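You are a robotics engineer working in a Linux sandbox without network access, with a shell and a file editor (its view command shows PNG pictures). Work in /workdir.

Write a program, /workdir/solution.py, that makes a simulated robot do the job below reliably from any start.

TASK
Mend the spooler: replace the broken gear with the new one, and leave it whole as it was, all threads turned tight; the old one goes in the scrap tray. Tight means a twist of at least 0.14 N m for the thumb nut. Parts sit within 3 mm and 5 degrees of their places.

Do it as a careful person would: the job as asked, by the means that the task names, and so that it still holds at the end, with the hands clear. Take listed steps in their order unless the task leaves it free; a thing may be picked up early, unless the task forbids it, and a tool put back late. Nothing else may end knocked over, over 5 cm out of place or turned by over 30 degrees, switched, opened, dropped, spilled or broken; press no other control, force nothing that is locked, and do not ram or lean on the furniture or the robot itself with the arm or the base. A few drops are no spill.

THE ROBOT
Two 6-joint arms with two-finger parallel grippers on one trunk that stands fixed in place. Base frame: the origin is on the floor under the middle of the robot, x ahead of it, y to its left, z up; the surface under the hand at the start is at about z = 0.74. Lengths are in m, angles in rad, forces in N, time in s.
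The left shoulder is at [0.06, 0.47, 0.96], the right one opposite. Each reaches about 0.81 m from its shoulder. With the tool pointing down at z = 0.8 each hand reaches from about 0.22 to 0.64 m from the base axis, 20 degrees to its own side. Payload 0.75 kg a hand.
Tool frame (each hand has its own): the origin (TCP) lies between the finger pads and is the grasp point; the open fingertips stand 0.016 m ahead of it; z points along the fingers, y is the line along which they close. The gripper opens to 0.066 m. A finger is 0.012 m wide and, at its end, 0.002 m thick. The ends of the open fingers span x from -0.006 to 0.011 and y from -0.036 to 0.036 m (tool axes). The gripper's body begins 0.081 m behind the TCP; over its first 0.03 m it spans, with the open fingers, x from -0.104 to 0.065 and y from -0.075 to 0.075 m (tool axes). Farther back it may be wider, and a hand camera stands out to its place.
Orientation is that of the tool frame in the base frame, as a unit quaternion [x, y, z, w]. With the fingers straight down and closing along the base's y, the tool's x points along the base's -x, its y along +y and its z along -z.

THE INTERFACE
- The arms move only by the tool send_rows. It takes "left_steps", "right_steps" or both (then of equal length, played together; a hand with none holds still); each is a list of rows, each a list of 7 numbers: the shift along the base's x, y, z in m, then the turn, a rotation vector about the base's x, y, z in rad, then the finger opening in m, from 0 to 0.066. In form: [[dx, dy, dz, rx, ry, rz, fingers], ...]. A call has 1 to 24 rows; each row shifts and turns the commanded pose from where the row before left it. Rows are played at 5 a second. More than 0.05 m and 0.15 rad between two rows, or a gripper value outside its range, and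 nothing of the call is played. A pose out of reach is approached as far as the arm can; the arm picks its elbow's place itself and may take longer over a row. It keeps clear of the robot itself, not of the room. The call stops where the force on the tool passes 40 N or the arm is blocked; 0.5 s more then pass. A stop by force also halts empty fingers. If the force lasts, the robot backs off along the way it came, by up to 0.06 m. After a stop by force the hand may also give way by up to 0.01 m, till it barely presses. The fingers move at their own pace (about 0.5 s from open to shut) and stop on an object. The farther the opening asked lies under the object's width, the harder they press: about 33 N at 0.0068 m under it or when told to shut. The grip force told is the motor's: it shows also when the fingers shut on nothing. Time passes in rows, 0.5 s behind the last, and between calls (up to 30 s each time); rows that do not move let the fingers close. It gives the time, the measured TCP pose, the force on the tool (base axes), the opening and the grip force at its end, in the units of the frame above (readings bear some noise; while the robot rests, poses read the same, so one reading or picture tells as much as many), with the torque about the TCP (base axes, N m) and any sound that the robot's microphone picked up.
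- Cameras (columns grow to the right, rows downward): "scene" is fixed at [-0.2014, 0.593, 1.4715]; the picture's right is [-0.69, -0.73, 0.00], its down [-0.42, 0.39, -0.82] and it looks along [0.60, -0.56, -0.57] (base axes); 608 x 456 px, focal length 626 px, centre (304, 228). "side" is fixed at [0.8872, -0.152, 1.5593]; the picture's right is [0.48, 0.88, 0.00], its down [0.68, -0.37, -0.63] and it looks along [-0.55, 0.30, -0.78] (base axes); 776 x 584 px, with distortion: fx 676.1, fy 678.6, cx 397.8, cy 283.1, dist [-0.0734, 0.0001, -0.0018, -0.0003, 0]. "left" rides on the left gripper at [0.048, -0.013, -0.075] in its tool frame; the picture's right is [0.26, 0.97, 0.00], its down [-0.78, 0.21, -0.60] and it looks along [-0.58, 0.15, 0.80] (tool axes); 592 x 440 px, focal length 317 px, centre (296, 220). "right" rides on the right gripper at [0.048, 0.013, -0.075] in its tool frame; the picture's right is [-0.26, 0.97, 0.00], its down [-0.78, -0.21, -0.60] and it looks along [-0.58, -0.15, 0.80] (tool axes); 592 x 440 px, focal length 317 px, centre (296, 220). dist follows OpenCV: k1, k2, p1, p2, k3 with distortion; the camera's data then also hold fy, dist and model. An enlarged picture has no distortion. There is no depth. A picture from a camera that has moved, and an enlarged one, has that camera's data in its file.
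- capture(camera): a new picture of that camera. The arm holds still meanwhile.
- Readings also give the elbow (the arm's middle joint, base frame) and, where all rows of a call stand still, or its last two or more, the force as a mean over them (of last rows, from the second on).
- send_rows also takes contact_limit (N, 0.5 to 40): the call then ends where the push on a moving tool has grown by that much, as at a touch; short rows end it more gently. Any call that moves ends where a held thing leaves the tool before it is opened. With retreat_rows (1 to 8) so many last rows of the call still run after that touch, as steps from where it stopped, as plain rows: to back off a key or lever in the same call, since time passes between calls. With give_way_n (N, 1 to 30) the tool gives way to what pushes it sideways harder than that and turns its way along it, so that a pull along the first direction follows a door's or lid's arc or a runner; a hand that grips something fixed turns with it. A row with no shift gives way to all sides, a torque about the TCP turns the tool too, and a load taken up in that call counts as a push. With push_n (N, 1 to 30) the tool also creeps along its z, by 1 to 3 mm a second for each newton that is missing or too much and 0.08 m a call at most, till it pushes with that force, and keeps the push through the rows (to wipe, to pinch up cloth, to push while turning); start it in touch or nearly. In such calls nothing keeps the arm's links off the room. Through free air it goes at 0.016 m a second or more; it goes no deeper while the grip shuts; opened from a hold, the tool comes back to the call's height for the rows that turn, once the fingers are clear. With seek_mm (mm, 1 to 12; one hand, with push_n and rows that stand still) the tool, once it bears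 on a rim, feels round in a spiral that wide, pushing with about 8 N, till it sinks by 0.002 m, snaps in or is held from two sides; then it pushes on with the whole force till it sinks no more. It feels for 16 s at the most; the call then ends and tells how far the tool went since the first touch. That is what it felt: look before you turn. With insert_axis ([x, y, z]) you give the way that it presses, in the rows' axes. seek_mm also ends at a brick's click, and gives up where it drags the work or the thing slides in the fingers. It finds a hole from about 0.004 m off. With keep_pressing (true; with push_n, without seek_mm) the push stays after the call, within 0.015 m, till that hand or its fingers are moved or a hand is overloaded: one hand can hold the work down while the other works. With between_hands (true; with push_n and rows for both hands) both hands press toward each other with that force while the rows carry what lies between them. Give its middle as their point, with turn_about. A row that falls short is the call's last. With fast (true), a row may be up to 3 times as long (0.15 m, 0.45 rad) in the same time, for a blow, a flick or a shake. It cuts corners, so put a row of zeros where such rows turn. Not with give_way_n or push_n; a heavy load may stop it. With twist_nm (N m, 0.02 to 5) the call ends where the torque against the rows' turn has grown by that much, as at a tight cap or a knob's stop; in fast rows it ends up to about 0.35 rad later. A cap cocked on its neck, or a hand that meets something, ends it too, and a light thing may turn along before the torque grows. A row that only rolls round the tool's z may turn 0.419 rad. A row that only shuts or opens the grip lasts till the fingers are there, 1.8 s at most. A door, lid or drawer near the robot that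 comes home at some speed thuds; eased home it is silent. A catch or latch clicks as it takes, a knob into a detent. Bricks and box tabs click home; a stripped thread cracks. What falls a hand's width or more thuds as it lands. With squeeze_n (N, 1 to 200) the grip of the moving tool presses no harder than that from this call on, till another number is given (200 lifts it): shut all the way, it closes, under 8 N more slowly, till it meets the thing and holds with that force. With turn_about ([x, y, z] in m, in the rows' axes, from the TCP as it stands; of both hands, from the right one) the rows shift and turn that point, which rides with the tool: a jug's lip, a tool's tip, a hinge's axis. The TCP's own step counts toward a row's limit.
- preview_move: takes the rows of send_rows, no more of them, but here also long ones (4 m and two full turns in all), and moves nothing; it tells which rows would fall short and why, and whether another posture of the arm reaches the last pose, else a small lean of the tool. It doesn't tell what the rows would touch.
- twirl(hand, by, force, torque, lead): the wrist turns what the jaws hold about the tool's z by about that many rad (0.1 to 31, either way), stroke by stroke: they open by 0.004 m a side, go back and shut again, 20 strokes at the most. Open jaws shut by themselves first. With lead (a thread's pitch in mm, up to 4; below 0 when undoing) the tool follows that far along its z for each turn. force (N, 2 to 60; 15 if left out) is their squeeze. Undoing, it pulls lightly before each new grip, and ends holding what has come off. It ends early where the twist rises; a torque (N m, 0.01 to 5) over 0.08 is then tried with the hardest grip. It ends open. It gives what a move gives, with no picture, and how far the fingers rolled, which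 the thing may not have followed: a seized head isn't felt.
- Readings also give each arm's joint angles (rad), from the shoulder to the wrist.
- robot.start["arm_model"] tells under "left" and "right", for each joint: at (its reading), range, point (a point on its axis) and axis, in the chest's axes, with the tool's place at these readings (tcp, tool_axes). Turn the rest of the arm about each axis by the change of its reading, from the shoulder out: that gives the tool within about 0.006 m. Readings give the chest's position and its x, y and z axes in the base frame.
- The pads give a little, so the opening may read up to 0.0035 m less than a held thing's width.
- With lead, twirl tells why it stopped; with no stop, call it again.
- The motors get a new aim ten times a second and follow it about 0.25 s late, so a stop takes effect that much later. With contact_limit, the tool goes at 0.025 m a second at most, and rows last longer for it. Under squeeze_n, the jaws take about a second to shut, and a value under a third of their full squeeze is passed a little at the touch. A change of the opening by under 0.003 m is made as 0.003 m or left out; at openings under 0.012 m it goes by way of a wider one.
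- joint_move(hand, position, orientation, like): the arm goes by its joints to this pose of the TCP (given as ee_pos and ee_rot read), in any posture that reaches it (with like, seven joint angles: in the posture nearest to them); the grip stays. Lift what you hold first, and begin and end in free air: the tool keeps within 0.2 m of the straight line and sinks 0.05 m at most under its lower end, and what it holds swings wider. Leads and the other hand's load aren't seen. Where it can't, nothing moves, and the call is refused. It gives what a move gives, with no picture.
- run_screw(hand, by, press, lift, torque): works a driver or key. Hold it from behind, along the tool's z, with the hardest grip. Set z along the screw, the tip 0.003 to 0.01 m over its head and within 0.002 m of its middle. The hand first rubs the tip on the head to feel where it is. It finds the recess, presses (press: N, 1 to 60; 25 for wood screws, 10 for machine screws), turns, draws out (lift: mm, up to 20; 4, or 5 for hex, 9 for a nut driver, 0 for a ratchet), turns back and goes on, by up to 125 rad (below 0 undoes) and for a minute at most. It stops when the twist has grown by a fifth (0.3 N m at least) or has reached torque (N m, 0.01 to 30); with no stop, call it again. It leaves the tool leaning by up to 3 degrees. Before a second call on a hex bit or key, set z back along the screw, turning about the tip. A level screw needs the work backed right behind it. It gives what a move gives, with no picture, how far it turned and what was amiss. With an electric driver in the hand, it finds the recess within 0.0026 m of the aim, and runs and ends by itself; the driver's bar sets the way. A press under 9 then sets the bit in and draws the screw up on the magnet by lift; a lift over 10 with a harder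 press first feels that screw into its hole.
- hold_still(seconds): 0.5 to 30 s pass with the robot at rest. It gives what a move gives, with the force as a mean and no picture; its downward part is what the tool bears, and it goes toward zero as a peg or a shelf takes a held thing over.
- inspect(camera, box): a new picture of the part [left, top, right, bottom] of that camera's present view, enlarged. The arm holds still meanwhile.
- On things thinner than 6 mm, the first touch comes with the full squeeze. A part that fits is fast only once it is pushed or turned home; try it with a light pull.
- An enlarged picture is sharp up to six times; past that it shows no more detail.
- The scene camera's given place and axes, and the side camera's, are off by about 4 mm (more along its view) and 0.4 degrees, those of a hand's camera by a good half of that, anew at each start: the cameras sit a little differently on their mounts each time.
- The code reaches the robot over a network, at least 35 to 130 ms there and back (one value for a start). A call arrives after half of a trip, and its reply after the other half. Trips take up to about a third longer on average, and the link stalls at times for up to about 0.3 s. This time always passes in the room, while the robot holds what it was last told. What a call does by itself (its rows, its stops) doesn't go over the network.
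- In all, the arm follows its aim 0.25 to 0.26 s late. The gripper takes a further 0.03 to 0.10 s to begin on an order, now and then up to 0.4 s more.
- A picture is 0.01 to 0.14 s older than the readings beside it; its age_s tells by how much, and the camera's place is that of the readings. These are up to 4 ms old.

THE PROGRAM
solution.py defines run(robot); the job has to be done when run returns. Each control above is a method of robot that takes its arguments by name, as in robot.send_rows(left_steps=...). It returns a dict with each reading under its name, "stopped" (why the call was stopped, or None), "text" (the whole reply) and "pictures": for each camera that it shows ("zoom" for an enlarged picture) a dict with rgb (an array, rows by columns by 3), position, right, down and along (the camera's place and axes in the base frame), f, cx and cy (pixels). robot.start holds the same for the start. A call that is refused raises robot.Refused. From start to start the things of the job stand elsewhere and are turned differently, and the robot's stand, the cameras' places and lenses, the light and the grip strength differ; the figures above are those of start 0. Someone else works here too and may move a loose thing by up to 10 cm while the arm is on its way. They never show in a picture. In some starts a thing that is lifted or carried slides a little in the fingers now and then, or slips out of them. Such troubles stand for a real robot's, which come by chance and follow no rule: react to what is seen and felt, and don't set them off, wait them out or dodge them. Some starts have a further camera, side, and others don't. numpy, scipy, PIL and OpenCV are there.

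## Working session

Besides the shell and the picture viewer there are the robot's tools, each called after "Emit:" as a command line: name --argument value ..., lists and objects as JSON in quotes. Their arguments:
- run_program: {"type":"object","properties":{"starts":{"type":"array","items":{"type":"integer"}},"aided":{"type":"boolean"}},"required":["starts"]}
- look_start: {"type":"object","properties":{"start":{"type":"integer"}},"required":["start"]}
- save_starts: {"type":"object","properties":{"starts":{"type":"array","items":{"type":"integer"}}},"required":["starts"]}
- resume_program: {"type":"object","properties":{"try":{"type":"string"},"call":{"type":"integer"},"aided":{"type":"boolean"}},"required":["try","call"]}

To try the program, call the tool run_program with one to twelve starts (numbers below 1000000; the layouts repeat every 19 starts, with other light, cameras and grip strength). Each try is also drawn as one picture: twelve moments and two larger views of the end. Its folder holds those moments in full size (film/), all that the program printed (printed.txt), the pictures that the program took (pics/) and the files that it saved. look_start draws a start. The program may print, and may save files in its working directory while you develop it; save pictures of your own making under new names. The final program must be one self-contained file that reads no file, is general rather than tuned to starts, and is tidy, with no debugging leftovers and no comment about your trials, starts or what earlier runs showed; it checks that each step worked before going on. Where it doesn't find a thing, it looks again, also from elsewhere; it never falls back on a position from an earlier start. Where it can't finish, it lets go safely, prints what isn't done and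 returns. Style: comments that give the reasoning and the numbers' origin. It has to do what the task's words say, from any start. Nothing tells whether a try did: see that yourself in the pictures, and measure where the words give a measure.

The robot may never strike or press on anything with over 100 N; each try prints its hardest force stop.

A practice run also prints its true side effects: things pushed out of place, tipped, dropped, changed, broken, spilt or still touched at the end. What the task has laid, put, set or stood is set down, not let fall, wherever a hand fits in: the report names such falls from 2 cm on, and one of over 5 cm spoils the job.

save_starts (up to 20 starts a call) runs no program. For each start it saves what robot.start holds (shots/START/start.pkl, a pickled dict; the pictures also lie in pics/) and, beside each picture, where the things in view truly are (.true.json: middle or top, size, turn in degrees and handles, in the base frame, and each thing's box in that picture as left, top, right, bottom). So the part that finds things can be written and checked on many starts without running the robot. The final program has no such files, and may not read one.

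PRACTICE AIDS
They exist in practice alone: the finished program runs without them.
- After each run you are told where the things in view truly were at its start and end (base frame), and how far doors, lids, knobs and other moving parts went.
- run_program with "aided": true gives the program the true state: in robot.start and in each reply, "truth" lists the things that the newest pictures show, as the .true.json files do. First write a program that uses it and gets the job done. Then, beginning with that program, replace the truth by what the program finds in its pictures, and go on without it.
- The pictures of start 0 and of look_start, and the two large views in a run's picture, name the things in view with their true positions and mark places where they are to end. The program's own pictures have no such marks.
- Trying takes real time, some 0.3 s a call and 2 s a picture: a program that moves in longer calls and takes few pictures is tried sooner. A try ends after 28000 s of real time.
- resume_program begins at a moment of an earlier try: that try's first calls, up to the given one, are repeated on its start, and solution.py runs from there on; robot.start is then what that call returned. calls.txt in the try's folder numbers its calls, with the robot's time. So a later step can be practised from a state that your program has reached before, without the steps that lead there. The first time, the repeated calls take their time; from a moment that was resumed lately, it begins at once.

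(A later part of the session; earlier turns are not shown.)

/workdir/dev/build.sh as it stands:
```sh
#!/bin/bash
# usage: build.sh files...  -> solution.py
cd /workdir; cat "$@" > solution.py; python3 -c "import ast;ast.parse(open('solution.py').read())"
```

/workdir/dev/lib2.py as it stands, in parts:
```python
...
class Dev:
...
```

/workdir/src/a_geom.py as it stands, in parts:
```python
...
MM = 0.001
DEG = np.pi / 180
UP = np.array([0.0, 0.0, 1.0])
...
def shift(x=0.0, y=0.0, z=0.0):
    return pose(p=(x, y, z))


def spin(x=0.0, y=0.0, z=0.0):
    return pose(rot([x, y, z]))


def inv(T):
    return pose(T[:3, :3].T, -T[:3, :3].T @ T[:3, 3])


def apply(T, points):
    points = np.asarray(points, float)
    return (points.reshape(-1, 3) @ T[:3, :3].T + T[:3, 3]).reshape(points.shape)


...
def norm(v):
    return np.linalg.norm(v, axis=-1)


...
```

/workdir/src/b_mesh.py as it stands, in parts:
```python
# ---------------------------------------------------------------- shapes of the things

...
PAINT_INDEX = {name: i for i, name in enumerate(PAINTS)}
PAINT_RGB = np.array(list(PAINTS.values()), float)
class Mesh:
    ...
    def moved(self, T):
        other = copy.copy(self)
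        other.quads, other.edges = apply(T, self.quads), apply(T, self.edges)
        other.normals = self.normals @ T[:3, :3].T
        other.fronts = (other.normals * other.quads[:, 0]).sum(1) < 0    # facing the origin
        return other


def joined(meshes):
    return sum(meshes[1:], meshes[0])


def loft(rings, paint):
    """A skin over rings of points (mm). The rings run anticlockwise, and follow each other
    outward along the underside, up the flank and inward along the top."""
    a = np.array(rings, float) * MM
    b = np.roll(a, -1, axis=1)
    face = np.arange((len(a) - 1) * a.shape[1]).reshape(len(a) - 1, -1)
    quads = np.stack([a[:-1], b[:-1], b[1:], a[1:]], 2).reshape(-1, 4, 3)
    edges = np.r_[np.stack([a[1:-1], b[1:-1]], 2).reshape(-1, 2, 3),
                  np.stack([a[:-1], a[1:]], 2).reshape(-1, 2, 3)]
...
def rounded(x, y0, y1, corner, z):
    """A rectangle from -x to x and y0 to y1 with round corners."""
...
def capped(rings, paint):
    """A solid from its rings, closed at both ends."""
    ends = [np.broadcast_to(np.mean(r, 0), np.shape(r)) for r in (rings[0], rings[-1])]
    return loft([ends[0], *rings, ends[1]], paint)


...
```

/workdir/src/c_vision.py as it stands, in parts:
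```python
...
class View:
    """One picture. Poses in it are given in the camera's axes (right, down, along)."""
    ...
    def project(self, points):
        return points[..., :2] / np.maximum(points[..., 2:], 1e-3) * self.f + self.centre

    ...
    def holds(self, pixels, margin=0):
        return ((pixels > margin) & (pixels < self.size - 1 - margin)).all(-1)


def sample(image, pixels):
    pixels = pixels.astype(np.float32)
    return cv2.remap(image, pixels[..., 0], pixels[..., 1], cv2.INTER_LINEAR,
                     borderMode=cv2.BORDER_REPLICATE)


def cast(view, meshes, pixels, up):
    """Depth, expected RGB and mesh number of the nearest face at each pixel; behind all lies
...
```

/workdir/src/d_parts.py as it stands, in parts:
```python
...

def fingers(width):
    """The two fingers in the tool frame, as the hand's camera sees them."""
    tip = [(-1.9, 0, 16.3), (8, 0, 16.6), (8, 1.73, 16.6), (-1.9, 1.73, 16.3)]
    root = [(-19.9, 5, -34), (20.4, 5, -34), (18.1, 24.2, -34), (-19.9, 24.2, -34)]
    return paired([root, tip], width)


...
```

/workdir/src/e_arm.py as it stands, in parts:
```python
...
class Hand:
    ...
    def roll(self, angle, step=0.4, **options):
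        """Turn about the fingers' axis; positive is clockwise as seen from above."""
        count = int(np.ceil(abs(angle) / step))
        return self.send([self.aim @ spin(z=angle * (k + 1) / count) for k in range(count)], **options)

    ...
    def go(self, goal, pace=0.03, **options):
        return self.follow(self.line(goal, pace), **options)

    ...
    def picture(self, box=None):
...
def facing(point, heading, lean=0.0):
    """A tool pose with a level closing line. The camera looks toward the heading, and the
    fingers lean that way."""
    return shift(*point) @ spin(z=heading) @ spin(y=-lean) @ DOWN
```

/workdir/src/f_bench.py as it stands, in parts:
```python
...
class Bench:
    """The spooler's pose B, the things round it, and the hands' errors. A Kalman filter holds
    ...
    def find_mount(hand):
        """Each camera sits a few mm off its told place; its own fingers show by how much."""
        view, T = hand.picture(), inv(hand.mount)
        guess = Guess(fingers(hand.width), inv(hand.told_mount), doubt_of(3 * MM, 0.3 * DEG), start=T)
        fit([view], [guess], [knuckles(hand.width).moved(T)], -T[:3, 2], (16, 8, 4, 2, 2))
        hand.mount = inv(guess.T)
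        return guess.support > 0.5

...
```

View /tmp/v.png

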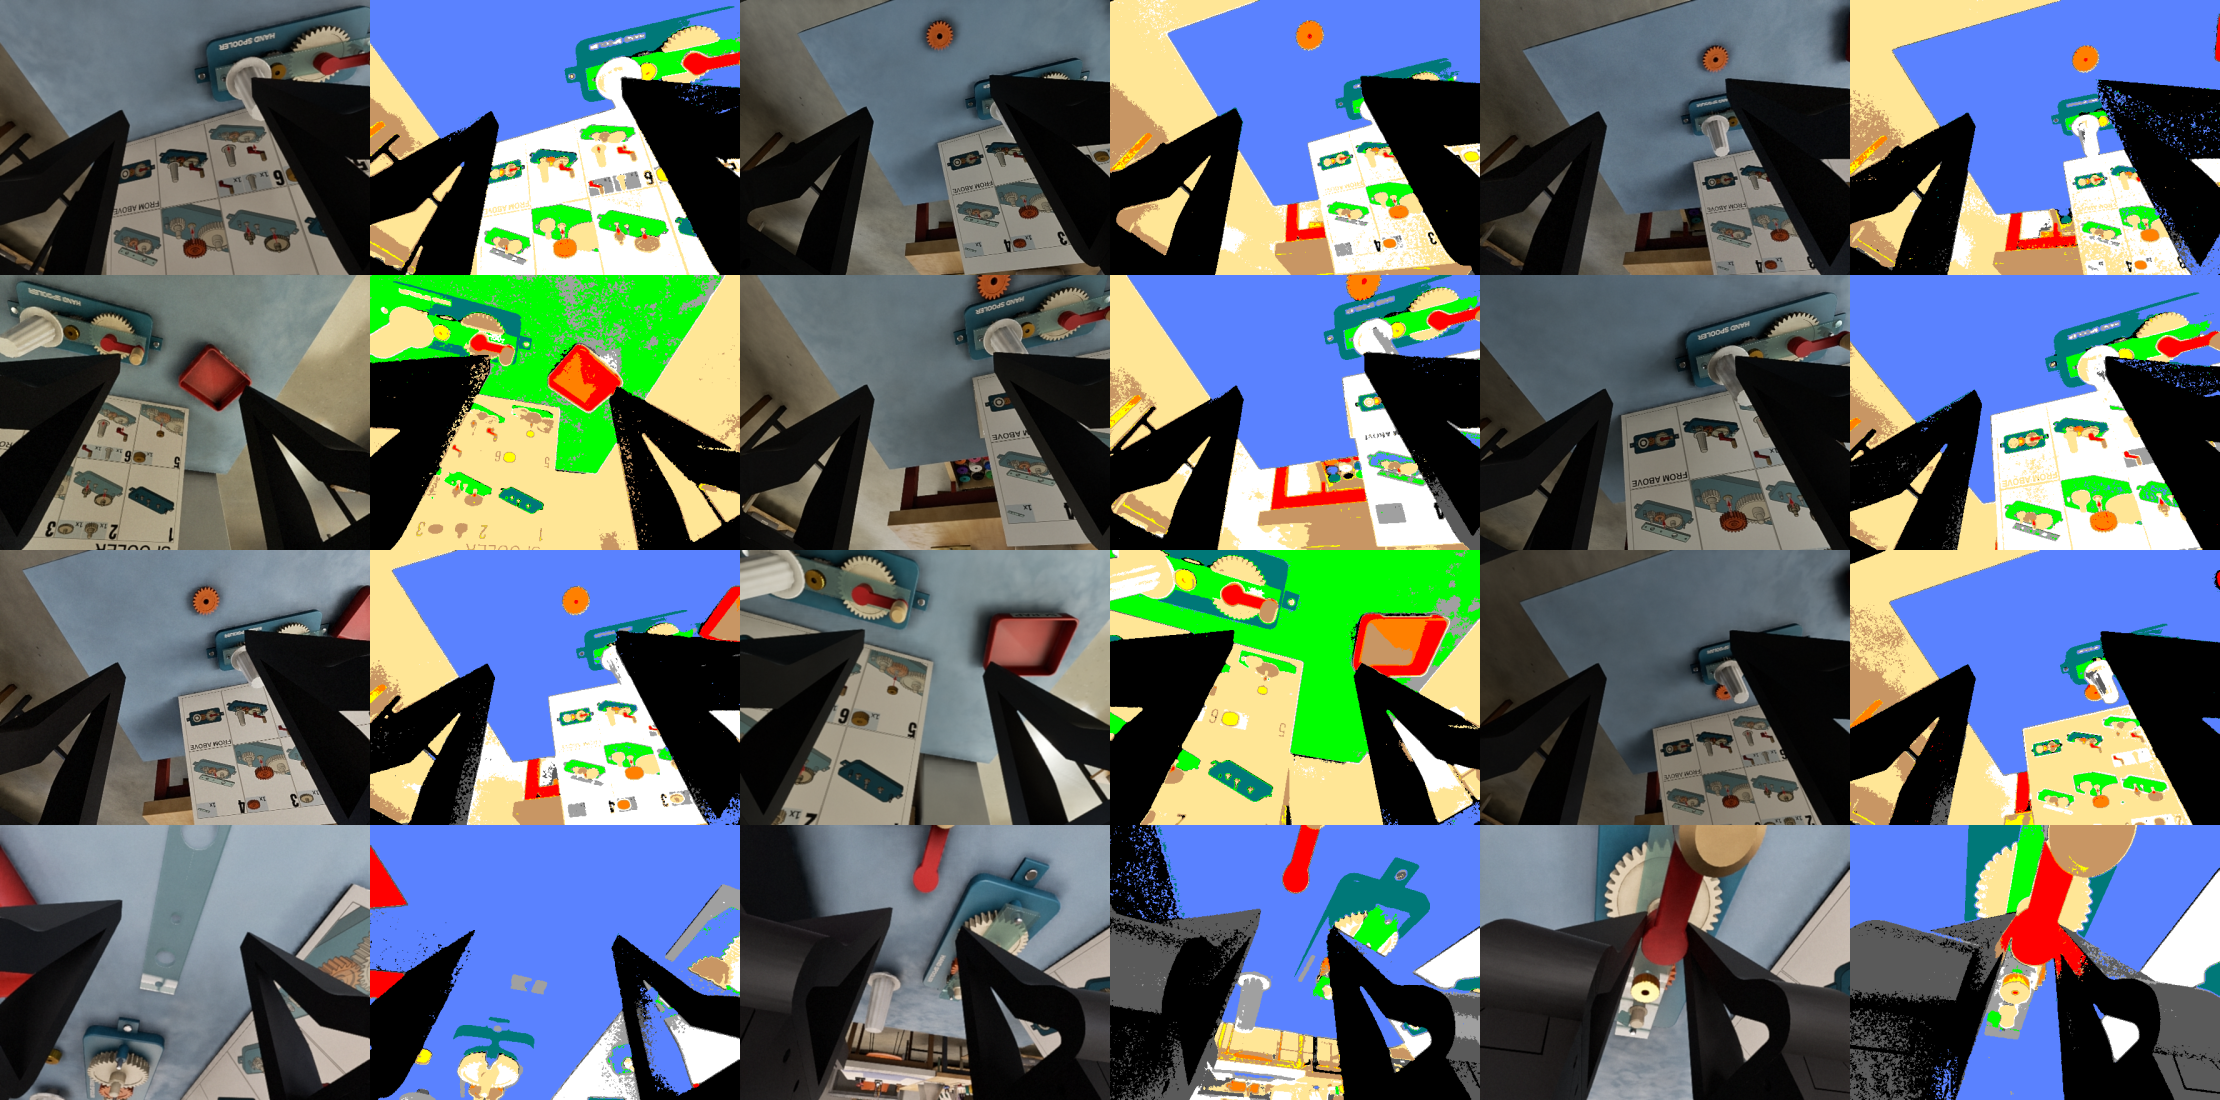

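```bash
cd /workdir; git init -q . 2>/dev/null; cp -r src old/src_ctx3; python3 - <<'E'
s=open('src/a_geom.py').read()
a=s.index('# ---------------------------------------------------------------- shapes')
head,rest=s[:a],s[a:]
b=open('src/b_mesh.py').read()
print(repr(rest[:200]),repr(b[:200]))
E
tail -5 src/a_geom.py; head -12 src/b_mesh.py; rm -rf .git
```

```text
    """The shortest rotation from direction a to direction b."""
    axis = np.cross(a, b)
    return rot(unit(axis) * np.arctan2(norm(axis), a @ b))


# ---------------------------------------------------------------- shapes of the things

# Typical RGB of each surface where it faces up. Only the direction of the contrast between two
# surfaces is used, so the light and the colour cast matter little.
PAINTS = {"table": (118, 135, 158), "teal": (35, 80, 102), "cream": (200, 185, 160),
          "white": (200, 195, 195), "red": (150, 32, 36), "wood": (195, 155, 110),
          "brass": (140, 95, 20), "orange": (185, 80, 35), "grey": (62, 60, 62),
          "steel": (120, 120, 125), "glass": (110, 138, 135), "black": (18, 18, 18)}
PAINT_INDEX = {name: i for i, name in enumerate(PAINTS)}
PAINT_RGB = np.array(list(PAINTS.values()), float)

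Traceback (most recent call last):
  File "<stdin>", line 2, in <module>
ValueError: substring not found
```

```bash
cd /workdir; python3 - <<'E'
s=open('src/a_geom.py').read()
s=s.replace('''def inv(T):''','''def raised(T, height):
    return shift(z=height) @ T


def inv(T):''')
open('src/a_geom.py','w').write(s)
s=open('src/b_mesh.py').read()
s=s.replace('''"steel": (120, 120, 125), "glass": (110, 138, 135), "black": (18, 18, 18)}''','''"steel": (120, 120, 125), "glass": (110, 138, 135), "black": (18, 18, 18),
          "paper": (190, 180, 175)}''')
s=s.replace('''        return other


def joined''','''        return other

    def dots(self, spacing):
        """Points spread over the faces, for judging distances."""
        longest = norm(self.quads - np.roll(self.quads, 1, axis=1)).max(1)
        steps, found = np.ceil(longest / spacing).astype(int), []
        for count in np.unique(steps):
            u, v = np.mgrid[0:1:(count + 1) * 1j, 0:1:(count + 1) * 1j].reshape(2, -1)
            blend = np.c_[(1 - u) * (1 - v), u * (1 - v), u * v, (1 - u) * v]
            found.append((blend @ self.quads[steps == count]).reshape(-1, 3))
        found = np.concatenate(found)
        return found[np.unique(np.rint(found / spacing), axis=0, return_index=True)[1]]


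def joined''')
open('src/b_mesh.py','w').write(s)
s=open('src/d_parts.py').read()
s=s.replace('''def fingers(width):''','''def leaflet(length=297):
    """An A3 board that leans back, toward x, from its foot along y."""
    top = length * np.array([np.sin(27 * DEG), 0, np.cos(27 * DEG)])
    return capped([rounded(1.5, -210, 210, 0, 0) + offset for offset in (0, top)], "paper")


def fingers(width):''')
open('src/d_parts.py','w').write(s)
s=open('src/c_vision.py').read().rstrip()+'''


# ---------------------------------------------------------------- finding a thing by its colours

def chroma(rgb):
    """Hue and saturation as a vector, shortened for vivid colours, and a little of the brightness."""
    rgb = np.asarray(rgb, np.float32) + 4
    total = rgb.sum(-1)
    r, g, b = np.moveaxis(rgb, -1, 0) / total
    hue = np.stack([0.866 * (r - b), g - (r + b) / 2], -1)
    return np.concatenate([hue / np.sqrt(norm(hue) + 0.03)[..., None], 0.1 * np.log(total)[..., None]], -1)


def silhouette(view, meshes, margin):
    mask = np.zeros(view.rgb.shape[:2], np.uint8)
    for mesh in meshes:
        for corners in view.project(mesh.quads[mesh.fronts & (mesh.quads[..., 2].min(1) > 2 * MM)]):
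            cv2.fillConvexPoly(mask, np.int32(np.clip(corners, -1e4, 1e4)), 1)
    return cv2.dilate(mask, np.ones((2 * margin + 1,) * 2)) > 0


def top_view(meshes):
    """Sample points of what shows from above, and of the table round it, with their colours."""
    lens = View({"rgb": np.zeros((1, 1, 3)), "f": 2000, "cx": 0.5, "cy": 0.5, "position": 2 * UP,
                 "right": (1, 0, 0), "down": (0, -1, 0), "along": -UP})    # a pixel is 1 mm
    meshes = [mesh.moved(inv(lens.camera)) for mesh in meshes]
    corners = lens.project(np.concatenate([mesh.quads.reshape(-1, 3) for mesh in meshes]))
    pixels = np.stack(np.meshgrid(*map(np.arange, corners.min(0) - 15, corners.max(0) + 15, (3, 3))), -1)
    depth, colour, _ = cast(lens, meshes, pixels.reshape(-1, 2), -UP)
    points = np.c_[pixels.reshape(-1, 2) * (MM, -MM), np.maximum(2 - depth, 0)]
    bare = (colour == PAINT_RGB[PAINT_INDEX["table"]]).all(1)
    away = 3 * cv2.distanceTransform(np.uint8(bare).reshape(pixels.shape[:2]), cv2.DIST_L2, 3).ravel()
    pick = np.random.default_rng(0).permutation
    on, off = pick(np.flatnonzero(~bare))[:160], pick(np.flatnonzero((away > 5) & (away < 14)))[:80]
    return points[on], colour[on], points[off]


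class Chart:
    """Several pictures of the table, laid on a grid over it. Each shot is a view, the camera's
    pose and the meshes, in the camera's axes, that hide something in it."""

    CELL = 4 * MM
    GRID = np.stack(np.meshgrid(np.arange(0.1, 0.8, CELL), np.arange(-0.56, 0.56, CELL), indexing="ij"), -1)
    TABLE = chroma(PAINT_RGB[PAINT_INDEX["table"]])

    def __init__(self, shots, level):
        self.level, self.shots, self.layers = level, [], {}
        for view, camera, hiding in shots:
            rgb = cv2.GaussianBlur(view.rgb, (3, 3), 0).astype(np.float32)
            shown = ~silhouette(view, hiding, 4)
            # White balance: most of what is bluish right before the robot is the table.
            near = (self.GRID[..., 0] < 0.6) & (abs(self.GRID[..., 1]) < 0.4)
            seen = sample(np.dstack([rgb, shown]), self.pixels(view, camera, 0))[near]
            inside = view.holds(self.pixels(view, camera, 0))[near]
            table = seen[inside & (seen[:, 3] > 0.9) & (seen[:, 2] > np.maximum(1.04 * seen[:, 0], 45)), :3]
            if len(table) > 100:
                rgb *= PAINT_RGB[PAINT_INDEX["table"]] / np.median(table, 0)
                shown &= rgb.max(2) > 35    # the robot is black
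                self.shots.append((view, camera, np.dstack([chroma(rgb), shown]).astype(np.float32)))

    def pixels(self, view, camera, height):
        points = np.dstack([self.GRID, np.full(self.GRID.shape[:2], self.level + height)])
        return view.project(apply(inv(camera), points))

    def likeness(self, colour, height, spread):
        """For each cell: 1 where it has this chroma, 0 where it is spread off, and whether it shows."""
        if height not in self.layers:
            self.layers[height] = []
            for view, camera, image in self.shots:
                pixels = self.pixels(view, camera, height)
                layer = sample(image, pixels)
                # Steep views count most: less is hidden in them, and they are sharper.
                steep = (1 + (norm(self.GRID - camera[:2, 3]) / (camera[2, 3] - self.level)) ** 2) ** -2
                self.layers[height].append((layer[..., :3], (layer[..., 3] > 0.9) * view.holds(pixels) * steep))
        total, weight = np.zeros((2, *self.GRID.shape[:2]), np.float32)
        for layer, shown in self.layers[height]:
            total += shown * np.maximum(1 - norm(layer - colour) / spread, -0.5)
            weight += shown
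        return total / np.maximum(weight, 0.02), weight > 0.02

    def bare(self):
        return self.likeness(self.TABLE, 0, 0.2)[0] > 0.3

    def scan(self, meshes, turns):
        """The likeliest pose on the table for the meshes, among these turns, and its score."""
        points, colours, around = top_view(meshes)
        maps, terms = {}, []
        for point, colour in zip(points, colours):
            key = (*np.rint(colour / 12), round(point[2] / 0.006) * 0.006)
            if key not in maps:
                spread = max(norm(chroma(colour) - self.TABLE), 0.08)
                maps[key] = self.likeness(chroma(colour), key[3], spread)[0] / len(points)
            terms.append(key)
        bare, shown = self.likeness(self.TABLE, 0, 0.2)
        maps["around"] = 0.5 * np.minimum(bare - 0.7, 0) * shown / len(around)
        maps = {key: np.pad(np.float32(value), 60) for key, value in maps.items()}
        terms += ["around"] * len(around)
        best, (rows, columns) = (-1, None), bare.shape
        for turn in turns:
            score = np.zeros(bare.shape, np.float32)
            steps = np.rint(apply(spin(z=turn), np.r_[points, around])[:, :2] / self.CELL).astype(int) + 60
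            for key, (i, j) in zip(terms, steps):
                score += maps[key][i:i + rows, j:j + columns]
            if score.max() > best[0]:
                best = score.max(), shift(*self.GRID.reshape(-1, 2)[score.argmax()], self.level) @ spin(z=turn)
        return best[1], best[0]
'''
open('src/c_vision.py','w').write(s+'\n')
E
cat > dev/exp16.py <<'E'
def run(robot):
    robot=Dev(robot);b=Bench(robot);out=[]
    def park(h,sg): h.go(facing([.26,sg*.46,1.02],0))
    park(b.hands[1],-1)
    for h,sg in zip(b.hands,(1,-1)):
        for k,(x,y,z,ln) in enumerate(((.23,.24,1.06,0),(.30,.12,1.06,10),(.37,.22,1.08,20))):
            h.go(facing([x,sg*y,z],0,ln*DEG),rest=1)
            if k==0: print(b.find_mount(h))
            v=h.picture();out.append((h.side,v.__dict__|dict(tones=None),h.camera,h.mount,h.width,h.q))
        park(h,sg)
    pickle.dump((out,robot.truth),open('survey.pkl','wb'))
E
dev/build.sh src/*.py dev/lib2.py dev/exp16.py
```

```text
(no output)
```

Emit:
run_program --starts '[1,3,4,5,8,9,12,13,15,16,17,18]' --aided true

```text
start 1: the program ran to its end; ended at 21 s after 17 calls; force stops 0; side effects: none; picture: runs/034_start1/film.png
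truly, at the start (base frame, m): crank gear middle [0.47, 0.122, 0.773], turned -90.0 degrees; spindle gear middle [0.47, 0.026, 0.773], turned -90.0 degrees; new gear middle [0.314, -0.072, 0.746], turned -19.0 degrees; gear cover middle [0.47, 0.082, 0.773], turned -90.0 degrees; thumb nut middle [0.47, 0.064, 0.782], turned -90.0 degrees; spooler crank middle [0.47, 0.145, 0.805], turned -90.0 degrees; winding cone middle [0.47, 0.026, 0.826], turned -90.0 degrees; broken gear middle [0.47, 0.064, 0.762], turned -82.0 degrees; scrap tray top [0.338, 0.305, 0.744], turned -51.0 degrees; scrap tray middle [0.338, 0.305, 0.755], turned -51.0 degrees; leaflet middle [0.64, 0.083, 0.873], turned -84.0 degrees
truly, at the end (base frame, m): crank gear middle [0.47, 0.122, 0.773], turned -90.0 degrees; spindle gear middle [0.47, 0.026, 0.773], turned -90.0 degrees; new gear middle [0.314, -0.072, 0.746], turned -19.0 degrees; gear cover middle [0.47, 0.082, 0.773], turned -90.0 degrees; thumb nut middle [0.47, 0.064, 0.782], turned -90.0 degrees; spooler crank middle [0.47, 0.145, 0.805], turned -90.0 degrees; winding cone middle [0.47, 0.026, 0.826], turned -90.0 degrees; broken gear middle [0.47, 0.064, 0.762], turned -82.0 degrees; scrap tray top [0.338, 0.305, 0.744], turned -51.0 degrees; scrap tray middle [0.338, 0.305, 0.755], turned -51.0 degrees
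True
True

start 3: the program ran to its end; ended at 21 s after 17 calls; force stops 0; side effects: none; picture: runs/034_start3/film.png
truly, at the start (base frame, m): crank gear middle [0.52, -0.028, 0.773], turned -90.0 degrees; spindle gear middle [0.52, -0.124, 0.773], turned -90.0 degrees; new gear middle [0.393, -0.105, 0.746], turned 82.0 degrees; gear cover middle [0.52, -0.068, 0.773], turned -90.0 degrees; thumb nut middle [0.52, -0.086, 0.782], turned -90.0 degrees; spooler crank middle [0.52, -0.005, 0.805], turned -90.0 degrees; winding cone middle [0.52, -0.124, 0.826], turned -90.0 degrees; broken gear middle [0.52, -0.086, 0.762], turned -82.0 degrees; scrap tray top [0.398, 0.185, 0.744], turned -80.0 degrees; scrap tray middle [0.398, 0.185, 0.755], turned -80.0 degrees
truly, at the end (base frame, m): crank gear middle [0.52, -0.028, 0.773], turned -90.0 degrees; spindle gear middle [0.52, -0.124, 0.773], turned -90.0 degrees; new gear middle [0.393, -0.105, 0.746], turned 82.0 degrees; gear cover middle [0.52, -0.068, 0.773], turned -90.0 degrees; thumb nut middle [0.52, -0.086, 0.782], turned -90.0 degrees; spooler crank middle [0.52, -0.005, 0.805], turned -90.0 degrees; winding cone middle [0.52, -0.124, 0.826], turned -90.0 degrees; broken gear middle [0.52, -0.086, 0.762], turned -82.0 degrees; scrap tray top [0.398, 0.185, 0.744], turned -80.0 degrees; scrap tray middle [0.398, 0.185, 0.755], turned -80.0 degrees
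True
True

start 4: the program ran to its end; ended at 22 s after 17 calls; force stops 0; side effects: none; picture: runs/034_start4/film.png
truly, at the start (base frame, m): crank gear middle [0.42, 0.022, 0.773], turned -90.0 degrees; spindle gear middle [0.42, -0.074, 0.773], turned -90.0 degrees; new gear middle [0.415, -0.209, 0.746], turned -175.0 degrees; gear cover middle [0.42, -0.018, 0.773], turned -90.0 degrees; thumb nut middle [0.42, -0.036, 0.782], turned -90.0 degrees; spooler crank middle [0.42, 0.045, 0.805], turned -90.0 degrees; winding cone middle [0.42, -0.074, 0.826], turned -90.0 degrees; broken gear middle [0.42, -0.036, 0.762], turned -82.0 degrees; scrap tray top [0.462, 0.225, 0.744], turned -114.0 degrees; scrap tray middle [0.462, 0.225, 0.755], turned -114.0 degrees; leaflet middle [0.652, -0.013, 0.873], turned -89.0 degrees
truly, at the end (base frame, m): crank gear middle [0.42, 0.022, 0.773], turned -90.0 degrees; spindle gear middle [0.42, -0.074, 0.773], turned -90.0 degrees; new gear middle [0.415, -0.209, 0.746], turned -175.0 degrees; gear cover middle [0.42, -0.018, 0.773], turned -90.0 degrees; thumb nut middle [0.42, -0.036, 0.782], turned -90.0 degrees; spooler crank middle [0.42, 0.045, 0.805], turned -90.0 degrees; winding cone middle [0.42, -0.074, 0.826], turned -90.0 degrees; broken gear middle [0.42, -0.036, 0.762], turned -82.0 degrees; scrap tray top [0.462, 0.225, 0.744], turned -114.0 degrees; scrap tray middle [0.462, 0.225, 0.755], turned -114.0 degrees
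True
True

start 5: the program ran to its end; ended at 20 s after 17 calls; force stops 0; side effects: none; picture: runs/034_start5/film.png
truly, at the start (base frame, m): crank gear middle [0.42, 0.072, 0.773], turned -90.0 degrees; spindle gear middle [0.42, -0.024, 0.773], turned -90.0 degrees; new gear middle [0.347, -0.024, 0.746], turned -100.0 degrees; gear cover middle [0.42, 0.032, 0.773], turned -90.0 degrees; thumb nut middle [0.42, 0.014, 0.782], turned -90.0 degrees; spooler crank middle [0.42, 0.095, 0.805], turned -90.0 degrees; winding cone middle [0.42, -0.024, 0.826], turned -90.0 degrees; broken gear middle [0.42, 0.014, 0.762], turned -82.0 degrees; scrap tray top [0.339, 0.252, 0.744], turned -91.0 degrees; scrap tray middle [0.339, 0.252, 0.755], turned -91.0 degrees; leaflet middle [0.608, 0.134, 0.873], turned -91.0 degrees
truly, at the end (base frame, m): crank gear middle [0.42, 0.072, 0.773], turned -90.0 degrees; spindle gear middle [0.42, -0.024, 0.773], turned -90.0 degrees; new gear middle [0.347, -0.024, 0.746], turned -100.0 degrees; gear cover middle [0.42, 0.032, 0.773], turned -90.0 degrees; thumb nut middle [0.42, 0.014, 0.782], turned -90.0 degrees; spooler crank middle [0.42, 0.095, 0.805], turned -90.0 degrees; winding cone middle [0.42, -0.024, 0.826], turned -90.0 degrees; broken gear middle [0.42, 0.014, 0.762], turned -82.0 degrees; scrap tray top [0.339, 0.252, 0.744], turned -91.0 degrees; scrap tray middle [0.339, 0.252, 0.755], turned -91.0 degrees
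True
True

start 8: the program ran to its end; ended at 20 s after 17 calls; force stops 0; side effects: none; picture: runs/034_start8/film.png
truly, at the start (base frame, m): crank gear middle [0.37, 0.122, 0.773], turned -90.0 degrees; spindle gear middle [0.37, 0.026, 0.773], turned -90.0 degrees; new gear middle [0.225, 0.051, 0.746], turned -61.0 degrees; gear cover middle [0.37, 0.082, 0.773], turned -90.0 degrees; thumb nut middle [0.37, 0.064, 0.782], turned -90.0 degrees; spooler crank middle [0.37, 0.145, 0.805], turned -90.0 degrees; winding cone middle [0.37, 0.026, 0.826], turned -90.0 degrees; broken gear middle [0.37, 0.064, 0.762], turned -82.0 degrees; scrap tray top [0.244, 0.302, 0.744], turned -66.0 degrees; leaflet middle [0.589, 0.182, 0.873], turned -92.0 degrees; scrap tray middle [0.244, 0.302, 0.755], turned -66.0 degrees
truly, at the end (base frame, m): crank gear middle [0.37, 0.122, 0.773], turned -90.0 degrees; spindle gear middle [0.37, 0.026, 0.773], turned -90.0 degrees; new gear middle [0.225, 0.051, 0.746], turned -61.0 degrees; gear cover middle [0.37, 0.082, 0.773], turned -90.0 degrees; thumb nut middle [0.37, 0.064, 0.782], turned -90.0 degrees; spooler crank middle [0.37, 0.145, 0.805], turned -90.0 degrees; winding cone middle [0.37, 0.026, 0.826], turned -90.0 degrees; broken gear middle [0.37, 0.064, 0.762], turned -82.0 degrees; scrap tray top [0.244, 0.302, 0.744], turned -66.0 degrees; scrap tray middle [0.244, 0.302, 0.755], turned -66.0 degrees
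True
True

start 9: the program ran to its end; ended at 20 s after 17 calls; force stops 0; side effects: none; picture: runs/034_start9/film.png
truly, at the start (base frame, m): crank gear middle [0.52, -0.028, 0.773], turned -90.0 degrees; spindle gear middle [0.52, -0.124, 0.773], turned -90.0 degrees; new gear middle [0.44, -0.296, 0.746], turned -16.0 degrees; gear cover middle [0.52, -0.068, 0.773], turned -90.0 degrees; thumb nut middle [0.52, -0.086, 0.782], turned -90.0 degrees; spooler crank middle [0.52, -0.005, 0.805], turned -90.0 degrees; winding cone middle [0.52, -0.124, 0.826], turned -90.0 degrees; broken gear middle [0.52, -0.086, 0.762], turned -82.0 degrees; scrap tray top [0.455, 0.178, 0.744], turned -124.0 degrees; scrap tray middle [0.455, 0.178, 0.755], turned -124.0 degrees; leaflet middle [0.7, -0.052, 0.873], turned -85.0 degrees
truly, at the end (base frame, m): crank gear middle [0.52, -0.028, 0.773], turned -90.0 degrees; spindle gear middle [0.52, -0.124, 0.773], turned -90.0 degrees; new gear middle [0.44, -0.296, 0.746], turned -16.0 degrees; gear cover middle [0.52, -0.068, 0.773], turned -90.0 degrees; thumb nut middle [0.52, -0.086, 0.782], turned -90.0 degrees; spooler crank middle [0.52, -0.005, 0.805], turned -90.0 degrees; winding cone middle [0.52, -0.124, 0.826], turned -90.0 degrees; broken gear middle [0.52, -0.086, 0.762], turned -82.0 degrees; scrap tray top [0.455, 0.178, 0.744], turned -124.0 degrees; scrap tray middle [0.455, 0.178, 0.755], turned -124.0 degrees
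True
True

start 12: the program ran to its end; ended at 20 s after 17 calls; force stops 0; side effects: none; picture: runs/034_start12/film.png
truly, at the start (base frame, m): crank gear middle [0.37, -0.028, 0.773], turned -90.0 degrees; spindle gear middle [0.37, -0.124, 0.773], turned -90.0 degrees; new gear middle [0.22, -0.327, 0.746], turned 75.0 degrees; gear cover middle [0.37, -0.068, 0.773], turned -90.0 degrees; thumb nut middle [0.37, -0.086, 0.782], turned -90.0 degrees; spooler crank middle [0.37, -0.005, 0.805], turned -90.0 degrees; winding cone middle [0.37, -0.124, 0.826], turned -90.0 degrees; broken gear middle [0.37, -0.086, 0.762], turned -82.0 degrees; scrap tray top [0.389, 0.226, 0.744], turned -74.0 degrees; scrap tray middle [0.389, 0.226, 0.755], turned -74.0 degrees; leaflet middle [0.554, -0.12, 0.873], turned -92.0 degrees
truly, at the end (base frame, m): crank gear middle [0.37, -0.028, 0.773], turned -90.0 degrees; spindle gear middle [0.37, -0.124, 0.773], turned -90.0 degrees; new gear middle [0.22, -0.327, 0.746], turned 75.0 degrees; gear cover middle [0.37, -0.068, 0.773], turned -90.0 degrees; thumb nut middle [0.37, -0.086, 0.782], turned -90.0 degrees; spooler crank middle [0.37, -0.005, 0.805], turned -90.0 degrees; winding cone middle [0.37, -0.124, 0.826], turned -90.0 degrees; broken gear middle [0.37, -0.086, 0.762], turned -82.0 degrees; scrap tray top [0.389, 0.226, 0.744], turned -74.0 degrees; scrap tray middle [0.389, 0.226, 0.755], turned -74.0 degrees
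True
True

start 13: the program ran to its end; ended at 21 s after 17 calls; force stops 0; side effects: none; picture: runs/034_start13/film.png
truly, at the start (base frame, m): crank gear middle [0.47, 0.122, 0.773], turned -90.0 degrees; spindle gear middle [0.47, 0.026, 0.773], turned -90.0 degrees; new gear middle [0.552, 0.023, 0.746], turned 58.0 degrees; gear cover middle [0.47, 0.082, 0.773], turned -90.0 degrees; thumb nut middle [0.47, 0.064, 0.782], turned -90.0 degrees; spooler crank middle [0.47, 0.145, 0.805], turned -90.0 degrees; winding cone middle [0.47, 0.026, 0.826], turned -90.0 degrees; broken gear middle [0.47, 0.064, 0.762], turned -82.0 degrees; scrap tray top [0.374, 0.324, 0.744], turned -65.0 degrees; scrap tray middle [0.374, 0.324, 0.755], turned -65.0 degrees
truly, at the end (base frame, m): crank gear middle [0.47, 0.122, 0.773], turned -90.0 degrees; spindle gear middle [0.47, 0.026, 0.773], turned -90.0 degrees; new gear middle [0.552, 0.023, 0.746], turned 58.0 degrees; gear cover middle [0.47, 0.082, 0.773], turned -90.0 degrees; thumb nut middle [0.47, 0.064, 0.782], turned -90.0 degrees; spooler crank middle [0.47, 0.145, 0.805], turned -90.0 degrees; winding cone middle [0.47, 0.026, 0.826], turned -90.0 degrees; broken gear middle [0.47, 0.064, 0.762], turned -82.0 degrees; scrap tray top [0.374, 0.324, 0.744], turned -65.0 degrees; scrap tray middle [0.374, 0.324, 0.755], turned -65.0 degrees
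True
True

start 15: the program ran to its end; ended at 21 s after 17 calls; force stops 0; side effects: none; picture: runs/034_start15/film.png
truly, at the start (base frame, m): crank gear middle [0.47, 0.172, 0.773], turned -90.0 degrees; spindle gear middle [0.47, 0.076, 0.773], turned -90.0 degrees; new gear middle [0.304, -0.025, 0.746], turned -24.0 degrees; gear cover middle [0.47, 0.132, 0.773], turned -90.0 degrees; thumb nut middle [0.47, 0.114, 0.782], turned -90.0 degrees; spooler crank middle [0.47, 0.195, 0.805], turned -90.0 degrees; winding cone middle [0.47, 0.076, 0.826], turned -90.0 degrees; broken gear middle [0.47, 0.114, 0.762], turned -82.0 degrees; scrap tray top [0.417, 0.425, 0.744], turned -102.0 degrees; scrap tray middle [0.417, 0.425, 0.755], turned -102.0 degrees; leaflet middle [0.671, 0.249, 0.873], turned -93.0 degrees
truly, at the end (base frame, m): crank gear middle [0.47, 0.172, 0.773], turned -90.0 degrees; spindle gear middle [0.47, 0.076, 0.773], turned -90.0 degrees; new gear middle [0.304, -0.025, 0.746], turned -24.0 degrees; gear cover middle [0.47, 0.132, 0.773], turned -90.0 degrees; thumb nut middle [0.47, 0.114, 0.782], turned -90.0 degrees; spooler crank middle [0.47, 0.195, 0.805], turned -90.0 degrees; winding cone middle [0.47, 0.076, 0.826], turned -90.0 degrees; broken gear middle [0.47, 0.114, 0.762], turned -82.0 degrees; scrap tray top [0.417, 0.425, 0.744], turned -102.0 degrees; scrap tray middle [0.417, 0.425, 0.755], turned -102.0 degrees
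True
True

start 16: the program ran to its end; ended at 19 s after 17 calls; force stops 0; side effects: none; picture: runs/034_start16/film.png
truly, at the start (base frame, m): crank gear middle [0.37, 0.072, 0.773], turned -90.0 degrees; spindle gear middle [0.37, -0.024, 0.773], turned -90.0 degrees; new gear middle [0.393, 0.178, 0.746], turned 102.0 degrees; gear cover middle [0.37, 0.032, 0.773], turned -90.0 degrees; thumb nut middle [0.37, 0.014, 0.782], turned -90.0 degrees; spooler crank middle [0.37, 0.095, 0.805], turned -90.0 degrees; winding cone middle [0.37, -0.024, 0.826], turned -90.0 degrees; broken gear middle [0.37, 0.014, 0.762], turned -82.0 degrees; scrap tray top [0.232, 0.193, 0.744], turned -109.0 degrees; scrap tray middle [0.232, 0.193, 0.755], turned -109.0 degrees; leaflet middle [0.603, 0.028, 0.873], turned -87.0 degrees
truly, at the end (base frame, m): crank gear middle [0.37, 0.072, 0.773], turned -90.0 degrees; spindle gear middle [0.37, -0.024, 0.773], turned -90.0 degrees; new gear middle [0.393, 0.178, 0.746], turned 102.0 degrees; gear cover middle [0.37, 0.032, 0.773], turned -90.0 degrees; thumb nut middle [0.37, 0.014, 0.782], turned -90.0 degrees; spooler crank middle [0.37, 0.095, 0.805], turned -90.0 degrees; winding cone middle [0.37, -0.024, 0.826], turned -90.0 degrees; broken gear middle [0.37, 0.014, 0.762], turned -82.0 degrees; scrap tray top [0.232, 0.193, 0.744], turned -109.0 degrees; scrap tray middle [0.232, 0.193, 0.755], turned -109.0 degrees
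True
True

start 17: the program ran to its end; ended at 23 s after 17 calls; force stops 0; side effects: none; picture: runs/034_start17/film.png
truly, at the start (base frame, m): crank gear middle [0.37, 0.172, 0.773], turned -90.0 degrees; spindle gear middle [0.37, 0.076, 0.773], turned -90.0 degrees; new gear middle [0.305, 0.01, 0.746], turned -148.0 degrees; gear cover middle [0.37, 0.132, 0.773], turned -90.0 degrees; thumb nut middle [0.37, 0.114, 0.782], turned -90.0 degrees; spooler crank middle [0.37, 0.195, 0.805], turned -90.0 degrees; winding cone middle [0.37, 0.076, 0.826], turned -90.0 degrees; broken gear middle [0.37, 0.114, 0.762], turned -82.0 degrees; scrap tray top [0.304, 0.416, 0.744], turned -93.0 degrees; scrap tray middle [0.304, 0.416, 0.755], turned -93.0 degrees; leaflet middle [0.56, 0.179, 0.873], turned -102.0 degrees
truly, at the end (base frame, m): crank gear middle [0.37, 0.172, 0.773], turned -90.0 degrees; spindle gear middle [0.37, 0.076, 0.773], turned -90.0 degrees; new gear middle [0.305, 0.01, 0.746], turned -148.0 degrees; gear cover middle [0.37, 0.132, 0.773], turned -90.0 degrees; thumb nut middle [0.37, 0.114, 0.782], turned -90.0 degrees; spooler crank middle [0.37, 0.195, 0.805], turned -90.0 degrees; winding cone middle [0.37, 0.076, 0.826], turned -90.0 degrees; broken gear middle [0.37, 0.114, 0.762], turned -82.0 degrees; scrap tray top [0.304, 0.416, 0.744], turned -93.0 degrees; scrap tray middle [0.304, 0.416, 0.755], turned -93.0 degrees
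True
True

start 18: the program ran to its end; ended at 20 s after 17 calls; force stops 0; side effects: none; picture: runs/034_start18/film.png
truly, at the start (base frame, m): crank gear middle [0.47, 0.122, 0.773], turned -90.0 degrees; spindle gear middle [0.47, 0.026, 0.773], turned -90.0 degrees; new gear middle [0.524, -0.13, 0.746], turned -133.0 degrees; gear cover middle [0.47, 0.082, 0.773], turned -90.0 degrees; thumb nut middle [0.47, 0.064, 0.782], turned -90.0 degrees; spooler crank middle [0.47, 0.145, 0.805], turned -90.0 degrees; winding cone middle [0.47, 0.026, 0.826], turned -90.0 degrees; broken gear middle [0.47, 0.064, 0.762], turned -82.0 degrees; scrap tray top [0.505, 0.278, 0.744], turned -110.0 degrees; scrap tray middle [0.505, 0.278, 0.755], turned -110.0 degrees
truly, at the end (base frame, m): crank gear middle [0.47, 0.122, 0.773], turned -90.0 degrees; spindle gear middle [0.47, 0.026, 0.773], turned -90.0 degrees; new gear middle [0.524, -0.13, 0.746], turned -133.0 degrees; gear cover middle [0.47, 0.082, 0.773], turned -90.0 degrees; thumb nut middle [0.47, 0.064, 0.782], turned -90.0 degrees; spooler crank middle [0.47, 0.145, 0.805], turned -90.0 degrees; winding cone middle [0.47, 0.026, 0.826], turned -90.0 degrees; broken gear middle [0.47, 0.064, 0.762], turned -82.0 degrees; scrap tray top [0.505, 0.278, 0.744], turned -110.0 degrees; scrap tray middle [0.505, 0.278, 0.755], turned -110.0 degrees
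True
True
```

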